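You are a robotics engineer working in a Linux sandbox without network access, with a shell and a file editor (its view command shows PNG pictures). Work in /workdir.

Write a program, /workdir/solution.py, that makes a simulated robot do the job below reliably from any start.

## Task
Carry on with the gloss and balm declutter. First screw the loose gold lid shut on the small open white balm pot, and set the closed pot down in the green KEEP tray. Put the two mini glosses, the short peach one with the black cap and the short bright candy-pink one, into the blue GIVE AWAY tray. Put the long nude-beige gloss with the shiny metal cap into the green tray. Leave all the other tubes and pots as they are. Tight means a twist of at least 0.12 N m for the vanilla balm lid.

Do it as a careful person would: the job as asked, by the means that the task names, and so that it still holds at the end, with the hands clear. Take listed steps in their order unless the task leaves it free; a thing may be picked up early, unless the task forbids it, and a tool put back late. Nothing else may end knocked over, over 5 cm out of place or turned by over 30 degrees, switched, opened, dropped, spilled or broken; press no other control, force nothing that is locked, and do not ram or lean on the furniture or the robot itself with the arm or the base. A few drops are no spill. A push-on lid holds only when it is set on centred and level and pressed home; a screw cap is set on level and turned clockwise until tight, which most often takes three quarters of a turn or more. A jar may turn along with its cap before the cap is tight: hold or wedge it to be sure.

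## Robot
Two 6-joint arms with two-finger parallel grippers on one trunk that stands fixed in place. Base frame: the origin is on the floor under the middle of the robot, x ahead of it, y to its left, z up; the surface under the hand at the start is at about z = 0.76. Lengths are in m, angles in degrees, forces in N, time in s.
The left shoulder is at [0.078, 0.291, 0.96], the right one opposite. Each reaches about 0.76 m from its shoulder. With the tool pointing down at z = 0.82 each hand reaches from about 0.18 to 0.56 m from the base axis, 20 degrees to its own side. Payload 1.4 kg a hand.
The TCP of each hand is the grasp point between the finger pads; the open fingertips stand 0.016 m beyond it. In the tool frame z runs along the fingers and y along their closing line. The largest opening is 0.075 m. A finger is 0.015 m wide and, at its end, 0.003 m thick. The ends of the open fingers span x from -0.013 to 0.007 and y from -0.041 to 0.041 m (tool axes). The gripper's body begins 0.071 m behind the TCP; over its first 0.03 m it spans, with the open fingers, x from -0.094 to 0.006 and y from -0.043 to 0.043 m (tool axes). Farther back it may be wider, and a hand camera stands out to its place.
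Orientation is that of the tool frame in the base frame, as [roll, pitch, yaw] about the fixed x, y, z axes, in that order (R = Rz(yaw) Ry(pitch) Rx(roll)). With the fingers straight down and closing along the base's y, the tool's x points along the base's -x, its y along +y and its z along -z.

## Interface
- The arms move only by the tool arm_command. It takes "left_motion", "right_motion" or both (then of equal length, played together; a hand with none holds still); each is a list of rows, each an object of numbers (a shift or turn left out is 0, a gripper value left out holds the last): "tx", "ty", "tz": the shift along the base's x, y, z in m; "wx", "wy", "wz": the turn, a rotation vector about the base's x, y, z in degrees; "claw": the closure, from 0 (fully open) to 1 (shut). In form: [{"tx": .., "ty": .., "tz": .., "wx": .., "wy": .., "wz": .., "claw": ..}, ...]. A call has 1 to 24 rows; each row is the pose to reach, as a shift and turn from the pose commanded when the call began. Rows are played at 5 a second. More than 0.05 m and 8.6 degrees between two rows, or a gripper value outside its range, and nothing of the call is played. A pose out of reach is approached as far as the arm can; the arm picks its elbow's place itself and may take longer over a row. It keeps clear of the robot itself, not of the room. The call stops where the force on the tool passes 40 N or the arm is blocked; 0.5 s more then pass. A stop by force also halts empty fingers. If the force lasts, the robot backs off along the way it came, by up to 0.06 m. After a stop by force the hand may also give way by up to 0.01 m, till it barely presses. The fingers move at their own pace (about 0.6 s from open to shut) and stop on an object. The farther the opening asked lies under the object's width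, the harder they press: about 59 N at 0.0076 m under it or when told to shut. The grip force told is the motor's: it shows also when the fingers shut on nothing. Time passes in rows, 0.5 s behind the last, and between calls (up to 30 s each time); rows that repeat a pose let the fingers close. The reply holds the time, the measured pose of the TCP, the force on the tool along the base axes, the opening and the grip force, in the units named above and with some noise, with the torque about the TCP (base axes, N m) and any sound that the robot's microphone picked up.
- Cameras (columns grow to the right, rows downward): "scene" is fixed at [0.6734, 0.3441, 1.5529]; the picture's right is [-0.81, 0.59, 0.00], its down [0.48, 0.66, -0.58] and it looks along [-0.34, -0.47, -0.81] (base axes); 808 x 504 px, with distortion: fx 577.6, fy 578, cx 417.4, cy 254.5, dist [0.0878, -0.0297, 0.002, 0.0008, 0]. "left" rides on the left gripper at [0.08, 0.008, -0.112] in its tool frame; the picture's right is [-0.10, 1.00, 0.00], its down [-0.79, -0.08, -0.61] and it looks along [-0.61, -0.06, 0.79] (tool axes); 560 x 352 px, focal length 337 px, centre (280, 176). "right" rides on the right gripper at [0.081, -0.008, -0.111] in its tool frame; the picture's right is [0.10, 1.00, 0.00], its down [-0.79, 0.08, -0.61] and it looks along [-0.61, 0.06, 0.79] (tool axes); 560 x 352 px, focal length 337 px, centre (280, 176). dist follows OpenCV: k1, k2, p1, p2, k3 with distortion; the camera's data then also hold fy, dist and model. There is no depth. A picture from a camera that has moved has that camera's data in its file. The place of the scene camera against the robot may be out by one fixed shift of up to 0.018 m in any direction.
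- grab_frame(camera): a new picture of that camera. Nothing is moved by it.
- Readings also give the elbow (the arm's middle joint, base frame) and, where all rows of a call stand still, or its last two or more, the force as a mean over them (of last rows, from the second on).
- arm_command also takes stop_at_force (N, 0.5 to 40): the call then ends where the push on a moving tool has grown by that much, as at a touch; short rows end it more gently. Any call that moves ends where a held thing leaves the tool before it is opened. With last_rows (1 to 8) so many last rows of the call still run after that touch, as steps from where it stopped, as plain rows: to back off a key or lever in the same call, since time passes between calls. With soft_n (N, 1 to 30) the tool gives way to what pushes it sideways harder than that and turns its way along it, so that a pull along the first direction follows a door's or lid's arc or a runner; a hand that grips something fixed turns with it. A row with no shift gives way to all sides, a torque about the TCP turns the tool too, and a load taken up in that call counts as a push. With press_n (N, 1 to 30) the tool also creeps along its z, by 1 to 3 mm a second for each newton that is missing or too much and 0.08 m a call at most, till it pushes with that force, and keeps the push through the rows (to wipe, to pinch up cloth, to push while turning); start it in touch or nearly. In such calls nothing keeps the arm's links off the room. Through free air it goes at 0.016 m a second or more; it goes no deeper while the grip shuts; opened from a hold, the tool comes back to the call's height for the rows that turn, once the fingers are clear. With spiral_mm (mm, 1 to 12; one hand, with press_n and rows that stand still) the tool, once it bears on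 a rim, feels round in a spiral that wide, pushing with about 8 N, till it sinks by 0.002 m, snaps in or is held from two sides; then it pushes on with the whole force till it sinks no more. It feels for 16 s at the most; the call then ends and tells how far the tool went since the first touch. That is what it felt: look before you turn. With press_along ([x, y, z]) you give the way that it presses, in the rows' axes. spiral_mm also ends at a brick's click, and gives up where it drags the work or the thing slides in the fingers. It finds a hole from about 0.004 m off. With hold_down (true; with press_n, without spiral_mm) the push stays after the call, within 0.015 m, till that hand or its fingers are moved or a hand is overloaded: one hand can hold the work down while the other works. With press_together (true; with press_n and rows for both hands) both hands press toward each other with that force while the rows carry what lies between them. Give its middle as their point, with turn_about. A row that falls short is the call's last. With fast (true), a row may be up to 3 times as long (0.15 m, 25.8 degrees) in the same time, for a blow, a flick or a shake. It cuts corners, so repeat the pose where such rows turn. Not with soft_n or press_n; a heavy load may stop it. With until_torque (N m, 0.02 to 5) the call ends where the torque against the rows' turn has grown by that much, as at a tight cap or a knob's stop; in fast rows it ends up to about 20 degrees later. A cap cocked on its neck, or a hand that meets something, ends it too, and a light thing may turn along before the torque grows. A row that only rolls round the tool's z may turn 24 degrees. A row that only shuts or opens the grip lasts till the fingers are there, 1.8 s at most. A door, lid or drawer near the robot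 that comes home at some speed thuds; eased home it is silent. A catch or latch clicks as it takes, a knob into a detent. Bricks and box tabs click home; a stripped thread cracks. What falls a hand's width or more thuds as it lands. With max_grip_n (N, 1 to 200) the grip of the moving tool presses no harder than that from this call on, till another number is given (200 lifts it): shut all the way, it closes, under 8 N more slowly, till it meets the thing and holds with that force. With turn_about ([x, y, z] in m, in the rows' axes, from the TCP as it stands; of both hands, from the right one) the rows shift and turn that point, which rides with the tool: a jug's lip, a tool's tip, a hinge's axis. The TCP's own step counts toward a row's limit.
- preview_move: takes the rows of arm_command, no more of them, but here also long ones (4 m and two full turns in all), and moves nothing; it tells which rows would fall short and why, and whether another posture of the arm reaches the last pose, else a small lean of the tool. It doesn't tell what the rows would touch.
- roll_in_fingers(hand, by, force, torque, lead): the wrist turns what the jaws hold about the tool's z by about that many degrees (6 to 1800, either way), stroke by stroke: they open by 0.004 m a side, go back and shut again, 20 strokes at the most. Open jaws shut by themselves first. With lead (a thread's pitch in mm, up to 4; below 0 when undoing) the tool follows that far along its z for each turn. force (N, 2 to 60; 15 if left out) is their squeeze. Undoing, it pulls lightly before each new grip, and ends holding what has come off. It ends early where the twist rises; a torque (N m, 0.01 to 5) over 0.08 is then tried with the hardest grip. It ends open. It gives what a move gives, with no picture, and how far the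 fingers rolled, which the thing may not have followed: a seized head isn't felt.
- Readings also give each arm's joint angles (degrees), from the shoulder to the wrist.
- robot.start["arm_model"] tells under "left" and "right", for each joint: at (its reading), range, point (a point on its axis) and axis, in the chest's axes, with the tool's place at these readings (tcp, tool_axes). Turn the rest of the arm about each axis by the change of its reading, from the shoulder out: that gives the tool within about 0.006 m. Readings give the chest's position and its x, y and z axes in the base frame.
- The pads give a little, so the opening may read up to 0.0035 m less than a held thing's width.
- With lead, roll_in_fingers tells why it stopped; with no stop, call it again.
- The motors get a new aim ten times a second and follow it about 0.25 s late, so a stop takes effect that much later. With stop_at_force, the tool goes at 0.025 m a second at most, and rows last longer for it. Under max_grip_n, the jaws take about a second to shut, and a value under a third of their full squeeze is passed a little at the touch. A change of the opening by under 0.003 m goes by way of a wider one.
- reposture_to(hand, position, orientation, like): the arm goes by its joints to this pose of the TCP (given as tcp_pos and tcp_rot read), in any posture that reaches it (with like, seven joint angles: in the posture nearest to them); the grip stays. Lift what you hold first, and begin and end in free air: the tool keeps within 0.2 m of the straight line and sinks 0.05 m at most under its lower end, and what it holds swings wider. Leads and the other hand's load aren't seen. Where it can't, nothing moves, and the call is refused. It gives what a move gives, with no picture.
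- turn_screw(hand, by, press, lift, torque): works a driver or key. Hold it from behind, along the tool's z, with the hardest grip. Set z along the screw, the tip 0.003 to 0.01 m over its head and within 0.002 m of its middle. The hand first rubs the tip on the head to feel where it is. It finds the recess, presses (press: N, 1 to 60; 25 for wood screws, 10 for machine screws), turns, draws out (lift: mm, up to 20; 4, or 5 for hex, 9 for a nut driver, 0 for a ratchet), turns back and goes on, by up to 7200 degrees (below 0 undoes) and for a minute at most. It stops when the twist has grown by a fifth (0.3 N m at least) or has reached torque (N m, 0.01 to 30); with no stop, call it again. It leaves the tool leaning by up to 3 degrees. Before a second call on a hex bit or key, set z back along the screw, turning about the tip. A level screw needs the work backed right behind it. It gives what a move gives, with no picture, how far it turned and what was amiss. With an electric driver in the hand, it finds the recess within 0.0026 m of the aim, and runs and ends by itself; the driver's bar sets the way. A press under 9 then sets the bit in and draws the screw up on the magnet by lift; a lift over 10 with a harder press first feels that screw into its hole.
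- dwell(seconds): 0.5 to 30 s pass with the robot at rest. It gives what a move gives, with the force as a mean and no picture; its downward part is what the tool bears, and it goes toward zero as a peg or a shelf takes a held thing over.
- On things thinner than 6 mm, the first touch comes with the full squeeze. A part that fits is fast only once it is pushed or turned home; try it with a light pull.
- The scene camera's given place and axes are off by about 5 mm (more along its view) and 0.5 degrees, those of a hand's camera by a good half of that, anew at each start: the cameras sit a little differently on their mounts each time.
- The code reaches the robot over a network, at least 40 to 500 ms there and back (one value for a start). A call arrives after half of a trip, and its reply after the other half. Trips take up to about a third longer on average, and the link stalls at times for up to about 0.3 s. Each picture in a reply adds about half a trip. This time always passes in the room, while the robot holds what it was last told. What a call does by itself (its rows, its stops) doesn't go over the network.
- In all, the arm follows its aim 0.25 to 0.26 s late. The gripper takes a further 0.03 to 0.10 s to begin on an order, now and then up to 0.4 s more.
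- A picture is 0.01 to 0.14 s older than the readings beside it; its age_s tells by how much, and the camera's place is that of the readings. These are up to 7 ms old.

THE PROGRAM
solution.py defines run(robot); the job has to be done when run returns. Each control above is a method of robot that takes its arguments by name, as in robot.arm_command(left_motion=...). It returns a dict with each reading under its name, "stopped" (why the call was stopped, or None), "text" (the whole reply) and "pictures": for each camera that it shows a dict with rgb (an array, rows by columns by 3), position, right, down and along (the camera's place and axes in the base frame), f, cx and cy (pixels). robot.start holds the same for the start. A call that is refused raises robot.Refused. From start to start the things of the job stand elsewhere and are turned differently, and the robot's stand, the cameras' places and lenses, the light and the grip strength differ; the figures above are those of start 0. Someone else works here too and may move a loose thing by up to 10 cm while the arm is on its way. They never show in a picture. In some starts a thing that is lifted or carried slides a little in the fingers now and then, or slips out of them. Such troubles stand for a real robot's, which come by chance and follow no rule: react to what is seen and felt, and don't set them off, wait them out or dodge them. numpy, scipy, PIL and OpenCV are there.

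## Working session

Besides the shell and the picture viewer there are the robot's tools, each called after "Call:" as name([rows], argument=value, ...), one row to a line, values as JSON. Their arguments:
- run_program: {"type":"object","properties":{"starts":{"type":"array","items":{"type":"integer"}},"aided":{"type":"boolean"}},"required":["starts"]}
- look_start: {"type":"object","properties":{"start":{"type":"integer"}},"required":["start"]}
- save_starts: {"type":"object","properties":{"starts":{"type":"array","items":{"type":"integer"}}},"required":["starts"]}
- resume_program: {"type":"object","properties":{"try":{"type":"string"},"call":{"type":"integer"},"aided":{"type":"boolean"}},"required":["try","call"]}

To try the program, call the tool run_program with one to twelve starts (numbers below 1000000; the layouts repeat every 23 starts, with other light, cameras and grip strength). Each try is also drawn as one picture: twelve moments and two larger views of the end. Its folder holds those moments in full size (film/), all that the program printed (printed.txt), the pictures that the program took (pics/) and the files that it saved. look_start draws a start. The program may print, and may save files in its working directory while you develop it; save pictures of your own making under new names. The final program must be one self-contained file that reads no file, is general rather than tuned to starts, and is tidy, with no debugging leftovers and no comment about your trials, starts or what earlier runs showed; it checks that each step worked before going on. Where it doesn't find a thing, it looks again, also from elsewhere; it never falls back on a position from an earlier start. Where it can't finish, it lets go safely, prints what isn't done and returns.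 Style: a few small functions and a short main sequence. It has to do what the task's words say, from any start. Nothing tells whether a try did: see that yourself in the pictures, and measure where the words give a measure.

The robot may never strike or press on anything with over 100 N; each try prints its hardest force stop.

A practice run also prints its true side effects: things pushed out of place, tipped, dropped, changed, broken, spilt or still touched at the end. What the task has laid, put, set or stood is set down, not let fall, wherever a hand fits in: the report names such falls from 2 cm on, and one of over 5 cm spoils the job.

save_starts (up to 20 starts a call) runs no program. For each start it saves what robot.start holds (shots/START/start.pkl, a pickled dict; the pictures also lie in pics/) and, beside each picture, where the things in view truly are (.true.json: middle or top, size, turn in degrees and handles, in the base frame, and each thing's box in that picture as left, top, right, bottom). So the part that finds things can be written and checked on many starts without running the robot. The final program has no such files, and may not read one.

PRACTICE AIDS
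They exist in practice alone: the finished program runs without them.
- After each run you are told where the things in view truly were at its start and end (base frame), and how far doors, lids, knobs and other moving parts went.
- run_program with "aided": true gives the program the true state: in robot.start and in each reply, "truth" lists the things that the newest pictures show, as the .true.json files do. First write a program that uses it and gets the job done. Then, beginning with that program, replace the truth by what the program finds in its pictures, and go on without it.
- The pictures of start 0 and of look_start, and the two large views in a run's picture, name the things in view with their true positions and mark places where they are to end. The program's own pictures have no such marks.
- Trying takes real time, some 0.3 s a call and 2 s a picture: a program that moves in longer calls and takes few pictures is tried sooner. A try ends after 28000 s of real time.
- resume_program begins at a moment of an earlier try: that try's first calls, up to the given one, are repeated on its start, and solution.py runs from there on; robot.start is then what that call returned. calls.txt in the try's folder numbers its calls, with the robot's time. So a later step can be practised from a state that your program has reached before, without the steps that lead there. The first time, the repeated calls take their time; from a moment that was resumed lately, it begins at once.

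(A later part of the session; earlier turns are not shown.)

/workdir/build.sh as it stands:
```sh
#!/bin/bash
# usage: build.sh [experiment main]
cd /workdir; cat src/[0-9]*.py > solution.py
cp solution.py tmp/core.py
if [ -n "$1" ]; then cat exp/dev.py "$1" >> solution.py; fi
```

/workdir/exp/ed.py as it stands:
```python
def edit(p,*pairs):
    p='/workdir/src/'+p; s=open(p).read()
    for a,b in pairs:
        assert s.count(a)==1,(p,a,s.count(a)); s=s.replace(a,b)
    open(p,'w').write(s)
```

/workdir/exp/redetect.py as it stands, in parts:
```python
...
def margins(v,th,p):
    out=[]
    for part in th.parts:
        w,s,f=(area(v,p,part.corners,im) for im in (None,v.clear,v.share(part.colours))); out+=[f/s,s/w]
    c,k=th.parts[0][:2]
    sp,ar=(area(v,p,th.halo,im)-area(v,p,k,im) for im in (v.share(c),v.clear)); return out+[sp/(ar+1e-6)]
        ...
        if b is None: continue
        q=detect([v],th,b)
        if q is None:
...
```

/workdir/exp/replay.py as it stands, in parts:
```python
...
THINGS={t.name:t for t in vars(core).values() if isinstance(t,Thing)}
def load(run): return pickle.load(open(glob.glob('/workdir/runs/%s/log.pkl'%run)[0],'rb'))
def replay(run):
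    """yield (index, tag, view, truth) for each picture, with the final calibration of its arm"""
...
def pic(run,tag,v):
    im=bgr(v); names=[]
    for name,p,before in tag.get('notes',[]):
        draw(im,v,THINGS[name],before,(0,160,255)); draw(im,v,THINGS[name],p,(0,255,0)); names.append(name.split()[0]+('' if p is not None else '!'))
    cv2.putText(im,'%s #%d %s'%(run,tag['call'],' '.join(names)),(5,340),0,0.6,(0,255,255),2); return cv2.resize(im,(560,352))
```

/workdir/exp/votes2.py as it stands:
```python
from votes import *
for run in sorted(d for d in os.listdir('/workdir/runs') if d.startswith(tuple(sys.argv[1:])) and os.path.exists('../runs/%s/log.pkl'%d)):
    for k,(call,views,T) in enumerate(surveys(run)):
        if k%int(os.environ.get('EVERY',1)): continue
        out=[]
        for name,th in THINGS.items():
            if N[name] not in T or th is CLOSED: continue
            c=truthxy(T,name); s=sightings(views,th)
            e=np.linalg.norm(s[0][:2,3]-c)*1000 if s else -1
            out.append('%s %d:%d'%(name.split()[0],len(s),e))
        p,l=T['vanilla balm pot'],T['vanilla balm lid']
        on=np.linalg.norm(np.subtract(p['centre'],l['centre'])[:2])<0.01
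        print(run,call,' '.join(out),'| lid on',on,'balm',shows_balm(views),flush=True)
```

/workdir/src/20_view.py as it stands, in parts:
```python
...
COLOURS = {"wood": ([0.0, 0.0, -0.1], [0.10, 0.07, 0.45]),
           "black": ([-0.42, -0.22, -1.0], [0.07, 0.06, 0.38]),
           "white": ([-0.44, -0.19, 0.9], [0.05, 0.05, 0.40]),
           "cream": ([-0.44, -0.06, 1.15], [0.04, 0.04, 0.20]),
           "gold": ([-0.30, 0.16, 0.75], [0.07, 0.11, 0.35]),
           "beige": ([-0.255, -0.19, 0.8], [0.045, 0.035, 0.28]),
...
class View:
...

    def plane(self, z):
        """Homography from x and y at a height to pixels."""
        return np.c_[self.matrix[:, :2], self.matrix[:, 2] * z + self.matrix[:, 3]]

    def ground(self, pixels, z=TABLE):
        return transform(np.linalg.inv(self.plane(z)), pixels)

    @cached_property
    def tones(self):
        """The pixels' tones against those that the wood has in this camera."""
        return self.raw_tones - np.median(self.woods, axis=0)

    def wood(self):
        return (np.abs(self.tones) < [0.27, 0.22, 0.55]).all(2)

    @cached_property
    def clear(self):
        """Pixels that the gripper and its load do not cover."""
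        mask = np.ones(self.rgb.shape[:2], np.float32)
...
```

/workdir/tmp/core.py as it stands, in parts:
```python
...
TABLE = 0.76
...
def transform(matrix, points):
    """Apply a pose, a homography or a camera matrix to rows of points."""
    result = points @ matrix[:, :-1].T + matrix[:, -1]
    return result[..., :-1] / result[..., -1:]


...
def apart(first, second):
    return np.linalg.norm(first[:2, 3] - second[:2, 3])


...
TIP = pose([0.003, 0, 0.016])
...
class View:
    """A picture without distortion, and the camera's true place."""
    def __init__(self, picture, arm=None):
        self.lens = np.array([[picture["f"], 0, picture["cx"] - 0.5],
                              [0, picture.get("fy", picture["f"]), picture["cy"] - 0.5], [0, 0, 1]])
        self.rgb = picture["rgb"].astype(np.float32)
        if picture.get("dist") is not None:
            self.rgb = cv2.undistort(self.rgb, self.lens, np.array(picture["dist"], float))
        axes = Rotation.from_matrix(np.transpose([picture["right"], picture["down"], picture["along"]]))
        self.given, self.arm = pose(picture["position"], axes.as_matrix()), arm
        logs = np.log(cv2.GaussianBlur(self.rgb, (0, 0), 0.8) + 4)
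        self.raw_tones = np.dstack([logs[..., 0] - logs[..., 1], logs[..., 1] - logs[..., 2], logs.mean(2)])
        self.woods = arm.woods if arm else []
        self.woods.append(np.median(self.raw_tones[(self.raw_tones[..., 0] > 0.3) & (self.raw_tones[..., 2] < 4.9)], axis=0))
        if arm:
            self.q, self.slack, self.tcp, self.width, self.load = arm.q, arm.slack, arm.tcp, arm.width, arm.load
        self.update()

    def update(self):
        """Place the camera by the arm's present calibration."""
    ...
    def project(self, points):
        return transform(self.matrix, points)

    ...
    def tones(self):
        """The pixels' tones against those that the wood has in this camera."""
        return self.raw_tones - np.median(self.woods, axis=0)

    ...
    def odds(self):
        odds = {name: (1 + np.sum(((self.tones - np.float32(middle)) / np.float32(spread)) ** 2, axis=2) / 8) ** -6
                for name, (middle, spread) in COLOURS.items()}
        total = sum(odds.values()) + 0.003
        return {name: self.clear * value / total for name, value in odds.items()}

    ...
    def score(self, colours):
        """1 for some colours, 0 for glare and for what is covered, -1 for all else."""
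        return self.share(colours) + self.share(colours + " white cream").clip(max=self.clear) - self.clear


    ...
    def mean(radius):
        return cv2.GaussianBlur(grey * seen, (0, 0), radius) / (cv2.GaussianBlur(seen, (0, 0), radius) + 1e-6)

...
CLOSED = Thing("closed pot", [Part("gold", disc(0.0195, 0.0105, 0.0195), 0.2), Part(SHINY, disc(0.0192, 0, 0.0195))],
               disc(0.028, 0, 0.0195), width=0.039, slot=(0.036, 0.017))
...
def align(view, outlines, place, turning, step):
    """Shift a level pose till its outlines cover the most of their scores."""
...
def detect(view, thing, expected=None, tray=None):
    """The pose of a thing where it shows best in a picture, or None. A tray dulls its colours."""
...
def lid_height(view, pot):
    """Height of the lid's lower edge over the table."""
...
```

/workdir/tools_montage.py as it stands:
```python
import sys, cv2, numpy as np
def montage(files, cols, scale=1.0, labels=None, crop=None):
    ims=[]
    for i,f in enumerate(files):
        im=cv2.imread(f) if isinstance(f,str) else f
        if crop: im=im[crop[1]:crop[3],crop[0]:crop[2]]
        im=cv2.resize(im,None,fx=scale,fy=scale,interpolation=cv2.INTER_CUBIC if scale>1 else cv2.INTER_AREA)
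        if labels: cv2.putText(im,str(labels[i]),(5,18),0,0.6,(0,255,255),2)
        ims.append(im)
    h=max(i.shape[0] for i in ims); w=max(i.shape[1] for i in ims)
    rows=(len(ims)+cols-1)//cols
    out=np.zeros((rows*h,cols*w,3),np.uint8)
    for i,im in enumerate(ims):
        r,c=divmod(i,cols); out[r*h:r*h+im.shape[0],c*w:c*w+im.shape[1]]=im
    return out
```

View /workdir/tmp/m.png

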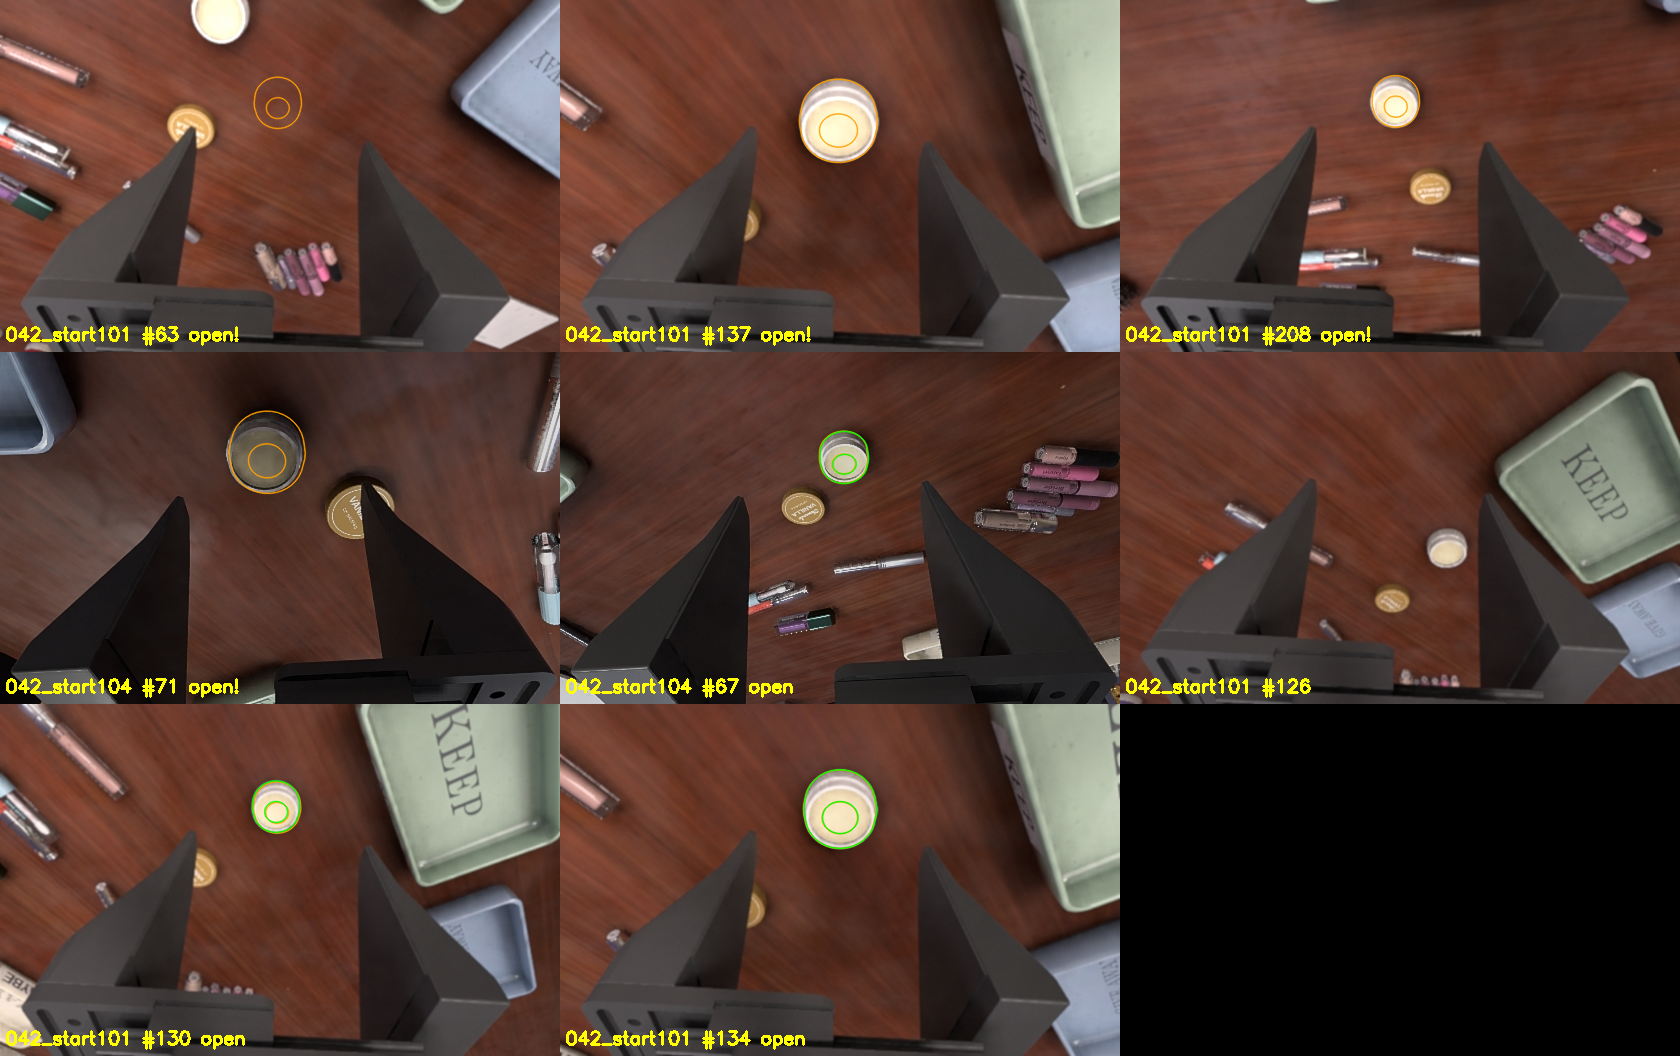

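```bash
cd /workdir/exp && cat > margins.py <<'EOF'
from redetect import *
for a in sys.argv[1:]:
    run,_,sel=a.partition(':')
    for i,tag,v,T in replay(run):
        if tag['call'] not in map(int,sel.split(',')): continue
        name,p,b=tag['notes'][0]; th=THINGS[name]
        outl=[(np.cumsum(v.score(part.colours),axis=1),part.corners) for part in th.parts]
        s,q=align(v,outl,b,th.turns,np.ptp(th.halo[:,1])/12+0.002)
        print(run,tag['call'],name,'shift %.1f'%(1000*apart(q,b)),np.array(margins(v,th,q)),'wood',np.median(v.woods,axis=0),v.woods[-1])
        for part in th.parts:
            m=np.zeros(v.rgb.shape[:2],np.uint8); cv2.fillConvexPoly(m,cv2.convexHull(np.int32(v.project(transform(b,part.corners)))),1)
            print('   ',np.percentile(v.tones[m>0],[10,50,90],axis=0).round(2).tolist(),np.median(v.rgb[m>0],axis=0),{k:round(float(o[m>0].mean()),2) for k,o in v.odds.items() if o[m>0].mean()>0.04})
EOF
python3 margins.py 042_start101:130,134,137,208 042_start104:67,71; sed -i 's/detect(\[v\],th,b)/detect(v,th,b)/' redetect.py; (timeout 550 python3 redetect.py 037 038 039 > ../tmp/v1.txt & timeout 550 python3 redetect.py 040 042 > ../tmp/v2.txt; wait); cat ../tmp/v1.txt ../tmp/v2.txt
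```

```text
042_start101 130 open pot shift 1.2 [0.9  1.   0.64 1.   0.06] wood [0.56 0.25 4.16] [0.56 0.26 4.07]
    [[-0.5, -0.23, 0.9], [-0.48, -0.13, 1.22], [-0.46, -0.08, 1.3]] [238. 220. 191.] {'white': 0.51, 'cream': 0.37, 'green': 0.07}
    [[-0.5, -0.11, 1.26], [-0.48, -0.09, 1.29], [-0.47, -0.08, 1.31]] [253. 235. 200.] {'white': 0.17, 'cream': 0.65, 'green': 0.17}
042_start101 134 open pot shift 0.2 [0.93 1.   0.8  1.   0.04] wood [0.56 0.25 4.16] [0.56 0.26 4.07]
    [[-0.5, -0.23, 0.93], [-0.48, -0.1, 1.2], [-0.46, -0.07, 1.27]] [233. 215. 185.] {'white': 0.46, 'cream': 0.46, 'green': 0.04}
    [[-0.48, -0.1, 1.24], [-0.48, -0.09, 1.26], [-0.47, -0.08, 1.28]] [247. 229. 193.] {'white': 0.11, 'cream': 0.8, 'green': 0.07}
042_start101 137 open pot shift 0.5 [0.74 1.   0.31 1.   0.04] wood [0.56 0.25 4.16] [0.56 0.26 4.07]
    [[-0.54, -0.23, 1.0], [-0.49, -0.1, 1.28], [-0.46, -0.07, 1.34]] [253. 233. 200.] {'white': 0.43, 'cream': 0.31, 'green': 0.21}
    [[-0.55, -0.09, 1.3], [-0.53, -0.08, 1.32], [-0.51, -0.07, 1.34]] [255. 248. 208.] {'white': 0.06, 'cream': 0.29, 'green': 0.62}
042_start101 208 open pot shift 1.5 [0.66 1.   0.12 1.   0.06] wood [0.56 0.25 4.16] [0.56 0.26 4.07]
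    [[-0.55, -0.23, 0.87], [-0.49, -0.13, 1.29], [-0.46, -0.08, 1.34]] [253. 236. 206.] {'white': 0.47, 'cream': 0.19, 'green': 0.29}
    [[-0.56, -0.12, 1.32], [-0.54, -0.1, 1.34], [-0.52, -0.09, 1.35]] [255. 252. 216.] {'white': 0.07, 'cream': 0.12, 'green': 0.79}
042_start104 67 open pot shift 0.5 [0.88 1.   0.65 1.   0.01] wood [0.52 0.23 3.98] [0.53 0.25 3.89]
    [[-0.49, -0.21, 0.45], [-0.48, -0.12, 1.24], [-0.39, -0.07, 1.33]] [201. 192. 165.] {'white': 0.48, 'cream': 0.36, 'green': 0.07}
    [[-0.49, -0.11, 1.28], [-0.49, -0.09, 1.31], [-0.47, -0.07, 1.34]] [209. 202. 176.] {'white': 0.16, 'cream': 0.68, 'green': 0.14}
042_start104 71 open pot shift 3.6 [0.49 1.   0.42 1.   0.02] wood [0.52 0.23 3.98] [0.53 0.25 3.89]
    [[-0.46, -0.23, -0.29], [-0.43, -0.05, 0.51], [-0.31, -0.02, 0.71]] [96. 88. 73.] {'wood': 0.04, 'black': 0.11, 'white': 0.32, 'cream': 0.14, 'gold': 0.26}
    [[-0.44, -0.04, 0.5], [-0.43, -0.03, 0.61], [-0.43, -0.02, 0.71]] [108.  99.  80.] {'white': 0.11, 'cream': 0.33, 'gold': 0.45}
037_start12 255 closed pot FAIL [0.47 0.4  0.64 0.46 0.19]
038_start26 304 peach mini gloss FAIL [0.   1.   0.17 1.   0.15]
039_start15 66 open pot FAIL [0. 1. 0. 1. 0.]
039_start27 337 closed pot FAIL [1. 0. 1. 0. 0.]
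open pot          74 min [0.79 0.69 0.46 0.58 0.  ] p5 [0.85 0.86 0.8  1.   0.  ] med [0.94 1.   0.91 1.   0.02] max spill 0.05
lid               39 min [0.78 1.   0.84 1.   0.  ] p5 [0.79 1.   0.87 1.   0.  ] med [0.82 1.   0.94 1.   0.01] max spill 0.04
closed pot        179 min [ 0.5   0.98  0.67  0.98 -0.01] p5 [ 0.65  1.    0.72  1.   -0.  ] med [0.7  1.   0.78 1.   0.  ] max spill 0.04
green tray        122 min [ 0.57  0.19 -0.01] p5 [ 0.81  0.39 -0.  ] med [0.88 0.94 0.01] max spill 0.07
blue tray         121 min [ 0.84  0.55 -0.01] p5 [ 0.89  0.61 -0.  ] med [0.93 0.94 0.01] max spill 0.04
peach mini gloss  45 min [0.76 1.   0.58 1.   0.03] p5 [0.77 1.   0.64 1.   0.04] med [0.83 1.   0.75 1.   0.05] max spill 0.11
pink mini gloss   45 min [0.78 1.   0.03] p5 [0.8  1.   0.03] med [0.85 1.   0.04] max spill 0.06
nude gloss        45 min [0.71 0.88 0.57 0.76 0.05] p5 [0.75 0.92 0.58 0.78 0.06] med [0.82 1.   0.74 1.   0.1 ] max spill 0.20
040_start62 69 open pot FAIL [0. 1. 0. 1. 0.]
040_start63 66 open pot FAIL [0.67 1.   0.21 1.   0.04]
042_start101 63 open pot FAIL [0. 1. 0. 1. 0.]
042_start101 137 open pot FAIL [0.74 1.   0.29 1.   0.04]
042_start101 208 open pot FAIL [0.66 1.   0.09 1.   0.06]
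042_start104 71 open pot FAIL [0.46 1.   0.33 1.   0.03]
open pot          65 min [0.79 0.44 0.52 0.   0.  ] p5 [0.86 0.73 0.66 0.87 0.01] med [0.93 1.   0.94 1.   0.02] max spill 0.06
lid               42 min [ 0.75  1.    0.86  1.   -0.  ] p5 [0.78 1.   0.88 1.   0.  ] med [0.83 1.   0.93 1.   0.01] max spill 0.05
closed pot        144 min [ 0.61  0.95  0.68  0.96 -0.  ] p5 [ 0.65  0.99  0.72  0.99 -0.  ] med [0.7  1.   0.81 1.   0.  ] max spill 0.05
green tray        114 min [ 0.8   0.21 -0.01] p5 [ 0.84  0.33 -0.  ] med [0.9  0.91 0.01] max spill 0.05
blue tray         112 min [ 0.84  0.55 -0.01] p5 [0.9  0.58 0.  ] med [0.93 0.92 0.01] max spill 0.05
peach mini gloss  42 min [0.69 1.   0.57 1.   0.03] p5 [0.73 1.   0.6  1.   0.04] med [0.84 1.   0.72 1.   0.05] max spill 0.15
pink mini gloss   42 min [0.75 1.   0.02] p5 [0.78 1.   0.02] med [0.85 1.   0.04] max spill 0.06
nude gloss        42 min [0.76 0.91 0.58 0.67 0.05] p5 [0.78 0.95 0.59 0.77 0.06] med [0.83 1.   0.75 1.   0.09] max spill 0.20
```

```bash
cd /workdir/exp && cat > mklooks.py <<'EOF'
# cache tracked looks: (run, call, name, expected, found, view, truth) without images' caches
from replay import *
import os
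for run in sorted(d for d in os.listdir('/workdir/runs') if d.startswith(tuple(sys.argv[1:])) and os.path.exists('../runs/%s/log.pkl'%d)):
    out=[]; W={}
    for i,tag,v,T in replay(run):
        if v.arm: W[v.arm.side]=np.median(v.woods,axis=0)
        if 'notes' not in tag or 'load' not in tag: continue
        name,p,b=tag['notes'][0]
        if b is None: continue
        v.clear; d=dict(v.__dict__); d['rgb']=np.uint8(v.rgb); d['clear']=np.uint8(v.clear); d.pop('raw_tones'); d['arm']=None
        out.append((run,tag['call'],name,b,p,d,T))
    pickle.dump(out,open('/workdir/tmp/looks/%s.pkl'%run,'wb'))
    print(run,len(out),*[W[s] for s in W],flush=True)
EOF
mkdir -p ../tmp/looks; (python3 mklooks.py 037 038 039 035 036 > ../tmp/v1.txt & python3 mklooks.py 040 042 029 030 028 > ../tmp/v2.txt; wait); cat ../tmp/v1.txt ../tmp/v2.txt
```

```text
035_start13 10 [0.5  0.21 4.18] [0.63 0.3  3.97]
035_start5 21 [0.47 0.17 4.3 ] [0.53 0.26 4.12]
035_start7 23 [0.49 0.19 4.14] [0.54 0.23 3.96]
036_start7 0
037_start12 55 [0.5  0.2  4.22] [0.52 0.22 4.17]
037_start13 42 [0.5  0.2  4.12] [0.63 0.3  3.95]
037_start14 43 [0.51 0.19 4.19] [0.56 0.29 4.02]
038_start15 38 [0.46 0.18 4.18] [0.51 0.31 4.07]
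038_start19 38 [0.46 0.19 4.15] [0.55 0.27 4.  ]
038_start20 42 [0.49 0.18 4.1 ] [0.52 0.23 4.17]
038_start22 42 [0.52 0.22 4.12] [0.53 0.22 4.11]
038_start23 42 [0.46 0.18 4.12] [0.53 0.24 4.03]
038_start26 44 [0.52 0.21 3.81] [0.52 0.23 4.12]
039_start15 44 [0.48 0.2  4.13] [0.51 0.32 4.06]
039_start19 43 [0.46 0.19 4.11] [0.55 0.27 3.98]
039_start27 70 [0.48 0.23 4.14] [0.5  0.25 4.16]
039_start29 42 [0.52 0.23 4.14] [0.47 0.22 4.2 ]
039_start31 42 [0.49 0.18 4.1 ] [0.56 0.26 4.06]
039_start33 47 [0.47 0.21 4.12] [0.53 0.25 4.15]
028_start1 41 [0.5  0.21 3.98] [0.54 0.27 4.07]
028_start5 41 [0.46 0.17 4.36] [0.54 0.26 4.17]
029_start10 21 [0.49 0.21 4.13] [0.56 0.27 4.07]
029_start13 21 [0.5  0.21 4.18] [0.62 0.29 3.96]
030_start13 19 [0.5  0.21 4.19] [0.62 0.28 3.96]
030_start16 19 [0.52 0.24 4.12] [0.54 0.25 4.2 ]
030_start5 19 [0.46 0.17 4.29] [0.55 0.27 4.11]
040_start48 43 [0.51 0.2  4.06] [0.51 0.22 4.04]
040_start53 45 [0.54 0.23 4.08] [0.53 0.26 4.11]
040_start55 42 [0.46 0.19 4.15] [0.51 0.24 4.08]
040_start57 43 [0.51 0.21 4.19] [0.5  0.23 4.08]
040_start62 44 [0.52 0.23 4.03] [0.53 0.23 4.13]
040_start63 44 [0.52 0.23 3.95] [0.53 0.25 4.21]
040_start64 43 [0.53 0.23 4.05] [0.52 0.24 4.11]
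040_start67 42 [0.51 0.23 4.32] [0.53 0.25 4.16]
042_start100 42 [0.48 0.19 4.11] [0.52 0.22 4.2 ]
042_start101 47 [0.55 0.22 4.05] [0.56 0.25 4.16]
042_start102 43 [0.5  0.21 4.11] [0.5  0.23 4.15]
042_start103 43 [0.51 0.2  4.09] [0.52 0.26 4.02]
042_start104 44 [0.52 0.23 3.98] [0.52 0.25 4.2 ]
042_start105 44 [0.5  0.21 4.12] [0.51 0.23 4.16]
```

```bash
cd /workdir/exp && cat > stress.py <<'EOF'
# stress.py variant every : detector on cached looks under changed light
import sys,pickle,glob,importlib.util,numpy as np,cv2
from multiprocessing import Pool
cv2.setNumThreads(1)
np.set_printoptions(precision=2,suppress=True,linewidth=220)
sys.path.insert(0,'/workdir/tmp'); sys.path.insert(0,'/workdir')
import core
from core import *
from redetect import margins,THINGS
from tools_montage import montage
from replay import pic
def mk(d,kind,b):
    v=View.__new__(View); v.__dict__.update(d); v.clear=np.float32(d['clear']); rgb=np.float32(d['rgb']); woods=np.array(d['woods'])
    if kind[0]=='g':
        g=float(kind[1:]); rgb=np.minimum(rgb*g,255); woods=woods+[0,0,np.log(g)*0.93]
    if kind[0]=='s':
        g=float(kind[1:]); c=v.project(b[:3,3]); yy,xx=np.indices(rgb.shape[:2]); r=np.linalg.norm(v.project(b[:3,3]+[0.06,0,0])-c)
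        rgb=rgb*np.float32(g**(1/(1+(np.hypot(xx-c[0]-0.3*r,yy-c[1])/r)**4)))[...,None]
    v.rgb=rgb; v.woods=list(woods)
    logs=np.log(cv2.GaussianBlur(v.rgb,(0,0),0.8)+4); v.raw_tones=np.dstack([logs[...,0]-logs[...,1],logs[...,1]-logs[...,2],logs.mean(2)])
    return v
def work(a):
    f,kind,every=a; out=[]; seen={}
    for run,call,name,b,p,d,T in pickle.load(open(f,'rb')):
        seen[name]=seen.get(name,-1)+1
        if p is not None and seen[name]%(every*(3 if name[0] in 'cgb' else 1)): continue
        v=mk(d,kind,b); th=THINGS[name]; q=detect(v,th,b)
        bad=p is not None and (q is None or apart(p,q)>0.004) or p is None and q is not None
        out.append((run,call,name,p is not None,None if q is None else margins(v,th,q),None if q is None or p is None else apart(p,q)*1000,pic(run,dict(call=call,notes=[(name,q,b if p is None else p)]),v) if bad else None))
    return out
if __name__=='__main__':
    every=int(sys.argv[1]); ims=[]
    for kind in sys.argv[2:]:
        with Pool(2) as P: R=sum(P.map(work,[(f,kind,every) for f in sorted(glob.glob('/workdir/tmp/looks/*.pkl'))],1),[])
        print('==',kind,'newly found:',[(r[0][-8:],r[1]) for r in R if not r[3] and r[4] is not None])
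        for name in THINGS:
            L=[r for r in R if r[2]==name and r[3]]; ok=[r for r in L if r[4] is not None]; e=np.array([r[5] for r in ok])
            print('  %-7s n%3d fail%3d off4mm%3d p90 %.1f'%(name.split()[0],len(L),len(L)-len(ok),(e>4).sum(),np.percentile(e,90)),'p3',np.percentile([r[4][:-1:2] for r in ok],3,axis=0),'spill %.2f'%np.percentile([r[4][-1] for r in ok],99),flush=True)
        bad=[r[6] for r in R if r[6] is not None]; ims+=bad[::max(1,len(bad)//4)][:4 if len(sys.argv)>3 else 12]
    if ims: cv2.imwrite('/workdir/tmp/m.png',montage(ims[:12],3,0.9))
EOF
time OMP_NUM_THREADS=1 python3 stress.py 2 g1 g1.25 s0.55
```

```text
== g1 newly found: []
  lid     n 74 fail  0 off4mm  0 p90 0.1 p3 [0.77 0.86] spill 0.04
  open    n 95 fail  0 off4mm  0 p90 0.1 p3 [0.86 0.7 ] spill 0.05
  closed  n 87 fail  1 off4mm 40 p90 10.9 p3 [0.61 0.71] spill 0.06
  peach   n 62 fail  0 off4mm  0 p90 0.4 p3 [0.73 0.59] spill 0.12
  pink    n 62 fail  0 off4mm  0 p90 0.2 p3 [0.77] spill 0.05
  nude    n 62 fail  0 off4mm  0 p90 0.1 p3 [0.74 0.58] spill 0.21
  green   n 62 fail  0 off4mm  0 p90 0.1 p3 [0.83] spill 0.06
  blue    n 62 fail  0 off4mm  0 p90 0.2 p3 [0.88] spill 0.03
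== g1.25 newly found: []
  lid     n 74 fail  0 off4mm  0 p90 0.1 p3 [0.75 0.85] spill 0.04
  open    n 95 fail 31 off4mm  0 p90 0.2 p3 [0.75 0.36] spill 0.04
  closed  n 87 fail  1 off4mm 40 p90 10.9 p3 [0.61 0.71] spill 0.05
  peach   n 62 fail  3 off4mm  0 p90 0.7 p3 [0.63 0.58] spill 0.12
  pink    n 62 fail  0 off4mm  0 p90 0.6 p3 [0.73] spill 0.06
  nude    n 62 fail  0 off4mm  0 p90 0.2 p3 [0.67 0.58] spill 0.21
  green   n 62 fail  0 off4mm  0 p90 0.4 p3 [0.76] spill 0.06
  blue    n 62 fail  0 off4mm  0 p90 0.4 p3 [0.59] spill 0.04
== s0.55 newly found: []
  lid     n 74 fail  0 off4mm  0 p90 1.2 p3 [0.64 0.71] spill 0.02
  open    n 95 fail 65 off4mm  0 p90 0.6 p3 [0.66 0.35] spill 0.04
  closed  n 87 fail 15 off4mm 33 p90 10.2 p3 [0.44 0.56] spill 0.04
  peach   n 62 fail  1 off4mm  0 p90 1.1 p3 [0.6  0.63] spill 0.08
  pink    n 62 fail  0 off4mm  0 p90 1.0 p3 [0.68] spill 0.04
  nude    n 62 fail 33 off4mm  1 p90 0.4 p3 [0.55 0.7 ] spill 0.10
  green   n 62 fail  0 off4mm  0 p90 0.2 p3 [0.83] spill 0.06
  blue    n 62 fail  0 off4mm  0 p90 0.2 p3 [0.88] spill 0.04
real	2m8.176s
user	3m54.665s
sys	0m14.036s
```

```bash
cd /workdir/exp && cat > mkref.py <<'EOF'
from stress import *
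def fix(f):
    L=pickle.load(open(f,'rb')); out=[]
    for run,call,name,b,p,d,T in L:
        if name=='closed pot' and p is not None: p=detect(mk(d,'g1',b),CLOSED,b)
        out.append((run,call,name,b,p,d,T))
    pickle.dump(out,open(f,'wb'))
with Pool(2) as P: P.map(fix,glob.glob('/workdir/tmp/looks/*.pkl'),1)
EOF
OMP_NUM_THREADS=1 python3 mkref.py; python3 - <<'EOF'
from ed import edit
edit('20_view.py',('''    @cached_property
    def odds(self):
        odds = {name: (1 + np.sum(((self.tones - np.float32(middle)) / np.float32(spread)) ** 2, axis=2) / 8) ** -6
''','''    def even_tones(self):
        """The tones with shadows lifted, going by the wood around, and with overexposed red restored."""
        redness, yellowness, brightness = np.moveaxis(self.tones, 2, 0)
        wood = self.clear * (np.abs(redness) < 0.16) * (np.abs(yellowness) < 0.12)
        shade = cv2.GaussianBlur(wood * brightness, (0, 0), 16) / (cv2.GaussianBlur(wood, (0, 0), 16) + 0.02)
        redness = np.where(self.rgb[..., 0] > 250, np.maximum(redness, COLOURS["white"][0][0]), redness)
        return np.dstack([redness, yellowness, brightness - np.minimum(shade + 0.1, 0)])

    @cached_property
    def odds(self):
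        tones = self.even_tones()
        odds = {name: (1 + np.sum(((tones - np.float32(middle)) / np.float32(spread)) ** 2, axis=2) / 8) ** -6
'''))
EOF
cd .. && ./build.sh && cd exp && time OMP_NUM_THREADS=1 python3 stress.py 2 g1 g1.25 s0.55
```

```text
== g1 newly found: [('_start63', 66), ('start101', 137), ('start101', 208), ('start104', 71)]
  lid     n 74 fail  0 off4mm  0 p90 0.1 p3 [0.77 0.87] spill 0.04
  open    n 95 fail  0 off4mm  0 p90 0.1 p3 [0.87 0.75] spill 0.05
  closed  n 86 fail  0 off4mm  0 p90 0.8 p3 [0.64 0.74] spill 0.06
  peach   n 62 fail  0 off4mm  0 p90 0.7 p3 [0.76 0.56] spill 0.13
  pink    n 62 fail  0 off4mm  0 p90 0.6 p3 [0.78] spill 0.07
  nude    n 62 fail  0 off4mm  0 p90 0.3 p3 [0.74 0.58] spill 0.21
  green   n 62 fail  0 off4mm  0 p90 0.1 p3 [0.82] spill 0.06
  blue    n 62 fail  0 off4mm  0 p90 0.2 p3 [0.88] spill 0.03
== g1.25 newly found: [('start104', 71)]
  lid     n 74 fail  0 off4mm  0 p90 0.1 p3 [0.75 0.86] spill 0.04
  open    n 95 fail 21 off4mm  0 p90 0.1 p3 [0.87 0.47] spill 0.05
  closed  n 86 fail  0 off4mm  0 p90 0.8 p3 [0.64 0.73] spill 0.06
  peach   n 62 fail  3 off4mm  0 p90 1.4 p3 [0.64 0.55] spill 0.13
  pink    n 62 fail  0 off4mm  0 p90 0.7 p3 [0.74] spill 0.07
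  nude    n 62 fail  0 off4mm  0 p90 0.3 p3 [0.67 0.58] spill 0.21
  green   n 62 fail  0 off4mm  0 p90 0.6 p3 [0.74] spill 0.06
  blue    n 62 fail  0 off4mm  0 p90 0.5 p3 [0.59] spill 0.03
== s0.55 newly found: []
  lid     n 74 fail  0 off4mm  0 p90 0.3 p3 [0.77 0.85] spill 0.03
  open    n 95 fail  0 off4mm  0 p90 0.1 p3 [0.81 0.53] spill 0.05
  closed  n 86 fail  0 off4mm  0 p90 0.9 p3 [0.61 0.73] spill 0.05
  peach   n 62 fail  0 off4mm  0 p90 1.0 p3 [0.75 0.62] spill 0.12
  pink    n 62 fail  0 off4mm  0 p90 0.7 p3 [0.76] spill 0.07
  nude    n 62 fail  0 off4mm  0 p90 0.4 p3 [0.7  0.59] spill 0.17
  green   n 62 fail  0 off4mm  0 p90 0.2 p3 [0.83] spill 0.06
  blue    n 62 fail  0 off4mm  0 p90 0.2 p3 [0.88] spill 0.03
real	2m18.021s
user	4m3.681s
sys	0m22.986s
```

```bash
cd /workdir/exp && python3 - <<'EOF'
from ed import edit
edit('20_view.py',('''        """The tones with shadows lifted, going by the wood around, and with overexposed red restored."""
        redness, yellowness, brightness = np.moveaxis(self.tones, 2, 0)
        wood = self.clear * (np.abs(redness) < 0.16) * (np.abs(yellowness) < 0.12)
        shade = cv2.GaussianBlur(wood * brightness, (0, 0), 16) / (cv2.GaussianBlur(wood, (0, 0), 16) + 0.02)
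        redness = np.where(self.rgb[..., 0] > 250, np.maximum(redness, COLOURS["white"][0][0]), redness)
        return np.dstack([redness, yellowness, brightness - np.minimum(shade + 0.1, 0)])
''','''        """The tones with shadows lifted, going by the wood around, and with overexposed hues restored."""
        hues, brightness = self.tones[..., :2], self.tones[..., 2]
        wood = self.clear * (np.abs(hues) < [0.16, 0.12]).all(2)
        shade = cv2.GaussianBlur(wood * brightness, (0, 0), 16) / (cv2.GaussianBlur(wood, (0, 0), 16) + 0.02)
        clipped = (self.rgb[..., :2] > 250) & (self.rgb[..., 2:] < [256, 245])
        hues = np.where(clipped, np.maximum(hues, np.float32(COLOURS["cream"][0][:2])), hues)
        return np.dstack([hues, brightness - np.minimum(shade + 0.1, 0)])
'''))
EOF
cd .. && ./build.sh && cd exp && time OMP_NUM_THREADS=1 python3 stress.py 2 g1.12 g1.25 s0.4 g0.6
```

```text
== g1.12 newly found: [('start101', 137), ('start101', 208), ('start104', 71)]
  lid     n 74 fail  0 off4mm  0 p90 0.2 p3 [0.76 0.87] spill 0.04
  open    n 95 fail  1 off4mm  0 p90 0.1 p3 [0.87 0.82] spill 0.05
  closed  n 86 fail  0 off4mm  0 p90 0.8 p3 [0.64 0.74] spill 0.06
  peach   n 62 fail  0 off4mm  0 p90 0.7 p3 [0.69 0.55] spill 0.13
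  pink    n 62 fail  0 off4mm  0 p90 0.7 p3 [0.78] spill 0.07
  nude    n 62 fail  0 off4mm  0 p90 0.3 p3 [0.71 0.58] spill 0.21
  green   n 62 fail  0 off4mm  0 p90 0.2 p3 [0.82] spill 0.06
  blue    n 62 fail  0 off4mm  0 p90 0.2 p3 [0.72] spill 0.03
== g1.25 newly found: [('start104', 71)]
  lid     n 74 fail  0 off4mm  0 p90 0.1 p3 [0.75 0.86] spill 0.04
  open    n 95 fail  7 off4mm  0 p90 0.1 p3 [0.87 0.68] spill 0.04
  closed  n 86 fail  0 off4mm  0 p90 0.8 p3 [0.64 0.74] spill 0.06
  peach   n 62 fail  3 off4mm  0 p90 1.4 p3 [0.64 0.55] spill 0.13
  pink    n 62 fail  0 off4mm  0 p90 0.7 p3 [0.74] spill 0.07
  nude    n 62 fail  0 off4mm  0 p90 0.3 p3 [0.67 0.58] spill 0.21
  green   n 62 fail  0 off4mm  0 p90 0.5 p3 [0.74] spill 0.06
  blue    n 62 fail  0 off4mm  0 p90 0.5 p3 [0.59] spill 0.03
== s0.4 newly found: []
  lid     n 74 fail  0 off4mm  0 p90 0.3 p3 [0.77 0.85] spill 0.03
  open    n 95 fail  2 off4mm  0 p90 0.1 p3 [0.77 0.44] spill 0.05
  closed  n 86 fail  0 off4mm  0 p90 1.0 p3 [0.52 0.72] spill 0.05
  peach   n 62 fail  0 off4mm  0 p90 1.1 p3 [0.73 0.65] spill 0.12
  pink    n 62 fail  0 off4mm  0 p90 0.8 p3 [0.74] spill 0.06
  nude    n 62 fail  0 off4mm  0 p90 0.5 p3 [0.68 0.6 ] spill 0.17
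  green   n 62 fail  0 off4mm  0 p90 0.2 p3 [0.83] spill 0.06
  blue    n 62 fail  0 off4mm  0 p90 0.3 p3 [0.87] spill 0.03
== g0.6 newly found: [('start104', 71)]
  lid     n 74 fail  0 off4mm  0 p90 0.2 p3 [0.78 0.89] spill 0.05
  open    n 95 fail  0 off4mm  0 p90 0.1 p3 [0.87 0.7 ] spill 0.05
  closed  n 86 fail  0 off4mm  0 p90 0.8 p3 [0.65 0.75] spill 0.06
  peach   n 62 fail  0 off4mm  0 p90 1.1 p3 [0.76 0.61] spill 0.13
  pink    n 62 fail  0 off4mm  0 p90 0.9 p3 [0.77] spill 0.07
  nude    n 62 fail  0 off4mm  0 p90 0.4 p3 [0.74 0.59] spill 0.21
  green   n 62 fail  0 off4mm  0 p90 0.2 p3 [0.83] spill 0.06
  blue    n 62 fail  0 off4mm  0 p90 0.2 p3 [0.88] spill 0.03
real	3m26.309s
user	6m7.772s
sys	0m31.539s
```

View /workdir/tmp/m.png

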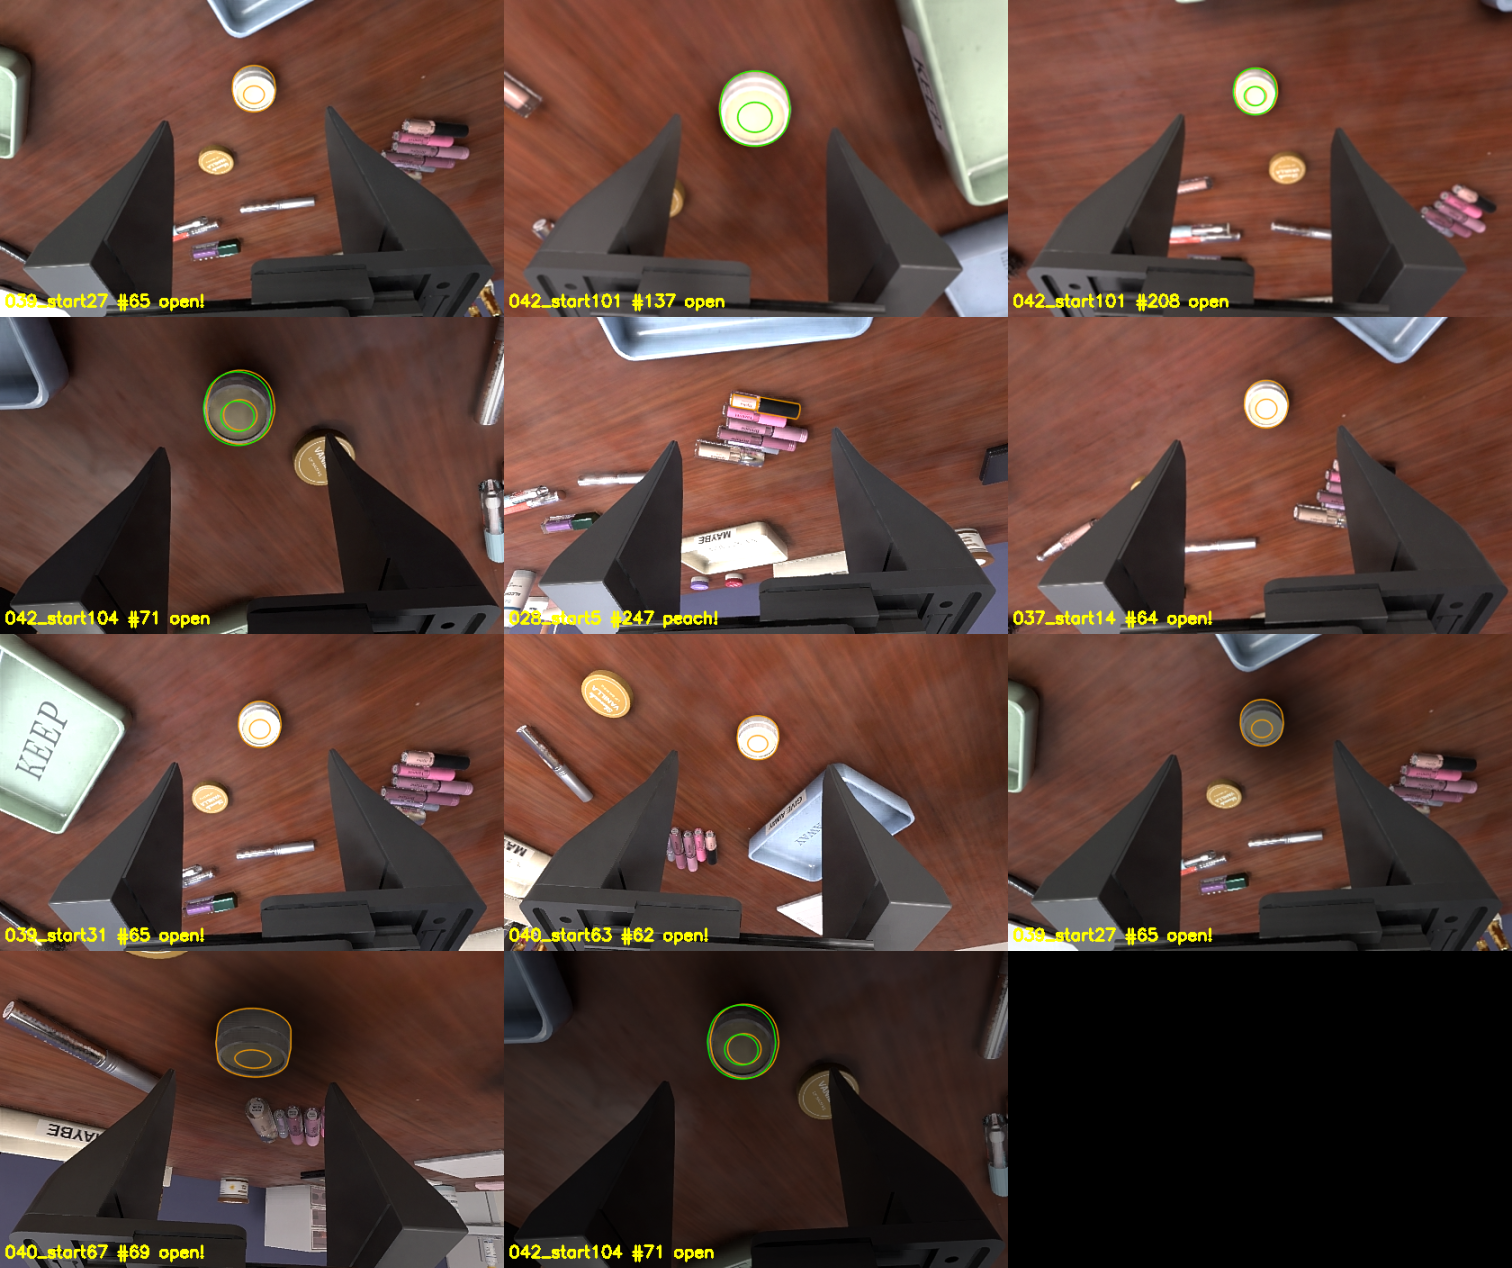

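```bash
cd /workdir/exp && cat > lh.py <<'EOF'
from stress import *
def work(f):
    out=[]
    for run,call,name,b,p,d,T in pickle.load(open(f,'rb')):
        if name!='closed pot' or p is None or not (d['tool']@TIP)[2,3]-TABLE<0.022: continue
        hs=[]
        for kind,old in (('g1',1),('g1',0),('s0.55',0),('g1.2',0)):
            v=mk(d,kind,b)
            if old: v.even_tones=lambda v=v: v.tones
            hs.append(lid_height(v,p)*1000)
        out.append(hs+[(T['vanilla balm lid']['centre'][2] if T else np.nan)])
    return f.split('/')[-1][:-4],np.array(out)
with Pool(2) as P: R=P.map(work,sorted(glob.glob('/workdir/tmp/looks/*.pkl'))[8:],1)
print('last three strokes, median: old new shadow bright | first stroke')
A=np.array([np.r_[np.median(L[-3:,:4],axis=0),L[0,:4]] for f,L in R if len(L)>=6])
print('mean',A.mean(0),'\nmin ',A.min(0),'\nmax ',A.max(0),len(A))
EOF
OMP_NUM_THREADS=1 python3 lh.py; (EVERY=100 timeout 400 python3 votes2.py 038 039  > ../tmp/v1.txt & EVERY=2 timeout 400 python3 votes2.py 041_start72 041_start75 041_start77 > ../tmp/v2.txt; wait); cat ../tmp/v1.txt ../tmp/v2.txt
```

```text
last three strokes, median: old new shadow bright | first stroke
mean [-0.93 -0.18 -0.2  -0.41 11.85 12.06 12.06 12.04] 
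min  [-6.19 -4.71 -3.18 -5.42 11.05 11.21 11.25 11.19] 
max  [ 0.86  2.02  2.11  1.84 12.62 12.73 12.75 12.73] 29
038_start15 58 lid 8:7 open 5:5 peach 6:19 pink 10:17 nude 5:25 green 5:4 blue 8:3 | lid on False balm True
038_start19 58 lid 13:7 open 3:6 peach 4:21 pink 7:16 nude 6:19 green 5:4 blue 6:5 | lid on False balm True
038_start20 59 lid 13:9 open 10:9 peach 4:28 pink 6:21 nude 6:8 green 7:7 blue 6:9 | lid on False balm True
038_start22 59 lid 6:17 open 7:17 peach 8:28 pink 10:23 nude 3:29 green 4:16 blue 6:7 | lid on False balm True
038_start23 56 lid 10:5 open 15:4 peach 8:21 pink 10:22 nude 4:20 green 7:6 blue 8:12 | lid on False balm True
038_start26 59 lid 10:7 open 6:7 peach 6:16 pink 10:15 nude 5:14 green 2:8 blue 7:2 | lid on False balm True
039_start15 56 lid 8:7 open 5:5 peach 6:18 pink 10:17 nude 5:25 green 6:4 blue 8:3 | lid on False balm True
039_start19 58 lid 13:6 open 5:5 peach 4:18 pink 7:17 nude 6:19 green 4:69 blue 6:5 | lid on False balm True
039_start27 58 lid 7:9 open 5:20 peach 5:32 pink 5:29 nude 6:16 green 3:19 blue 4:12 | lid on False balm True
039_start29 57 lid 14:6 open 7:11 peach 5:23 pink 6:20 nude 6:22 green 8:6 blue 1:10 | lid on False balm True
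039_start31 57 lid 13:8 open 8:9 peach 5:10 pink 6:9 nude 6:15 green 8:6 blue 3:10 | lid on False balm True
039_start33 58 lid 4:11 open 7:11 peach 5:14 pink 7:11 nude 3:21 green 1:10 blue 7:6 | lid on False balm True
041_start72 58 lid 9:7 open 6:7 peach 8:16 pink 10:15 nude 5:15 green 2:8 blue 7:1 | lid on False balm True
041_start72 264 lid 5:8 open 3:9 peach 7:15 pink 10:14 nude 5:15 green 2:7 blue 7:1 | lid on False balm True
041_start72 460 lid 1:17 open 2:6 peach 7:16 pink 10:15 nude 5:14 green 1:7 blue 8:1 | lid on False balm True
041_start72 784 lid 1:7 open 0:-1 peach 7:16 pink 10:15 nude 5:14 green 1:7 blue 7:0 | lid on True balm False
041_start72 1007 lid 1:7 open 1:420 peach 0:-1 pink 10:12 nude 5:15 green 1:7 blue 7:0 | lid on True balm False
041_start75 58 lid 14:6 open 7:11 peach 4:24 pink 6:21 nude 6:21 green 8:6 blue 1:11 | lid on False balm True
041_start75 262 lid 12:6 open 5:11 peach 4:24 pink 5:21 nude 6:21 green 9:6 blue 2:10 | lid on False balm True
041_start75 574 lid 6:9 open 1:282 peach 4:24 pink 5:21 nude 6:21 green 9:6 blue 1:10 | lid on True balm False
041_start75 826 lid 3:15 open 1:284 peach 1:29 pink 6:23 nude 6:21 green 9:6 blue 2:10 | lid on True balm False
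041_start77 56 lid 13:8 open 8:10 peach 5:13 pink 5:10 nude 6:16 green 7:61 blue 4:11 | lid on False balm True
041_start77 263 lid 5:9 open 2:11 peach 5:13 pink 6:10 nude 7:16 green 8:7 blue 2:11 | lid on False balm True
041_start77 589 lid 5:8 open 1:9 peach 6:13 pink 6:9 nude 7:16 green 8:7 blue 2:11 | lid on True balm False
041_start77 815 lid 4:23 open 0:-1 peach 5:12 pink 6:9 nude 6:15 green 8:5 blue 2:11 | lid on True balm False
041_start77 974 lid 4:23 open 0:-1 peach 0:-1 pink 6:10 nude 6:15 green 8:6 blue 2:11 | lid on True balm False
041_start77 1149 lid 4:24 open 0:-1 peach 0:-1 pink 3:6 nude 6:16 green 8:6 blue 3:36 | lid on True balm False
041_start77 1284 lid 4:24 open 0:-1 peach 0:-1 pink 1:7 nude 6:16 green 8:6 blue 2:36 | lid on True balm False
041_start77 1423 lid 4:23 open 0:-1 peach 0:-1 pink 3:7 nude 6:16 green 8:7 blue 2:37 | lid on True balm False
041_start77 1557 lid 4:24 open 0:-1 peach 0:-1 pink 3:8 nude 6:15 green 8:6 blue 2:11 | lid on True balm False
```

```bash
cd /workdir/exp && sed -i 's/        hs=\[\]/        hs=[]; b=lifted(b,TABLE)/; s/hs.append(lid_height(v,p)\*1000)/p=detect(v,CLOSED,b); hs.append(np.nan if p is None else lid_height(v,p)*1000)/' lh.py && OMP_NUM_THREADS=1 python3 lh.py
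```

```text
last three strokes, median: old new shadow bright | first stroke
mean [ 9.32  9.54  9.53  9.53 11.85 12.06 12.05 12.04] 
min  [ 8.54  8.71  8.69  8.68 11.05 11.24 11.21 11.19] 
max  [ 9.92 10.1  10.11 10.1  12.62 12.77 12.76 12.73] 29
```

```bash
cd /workdir && ./build.sh exp/fault.py
```

```text
(no output)
```

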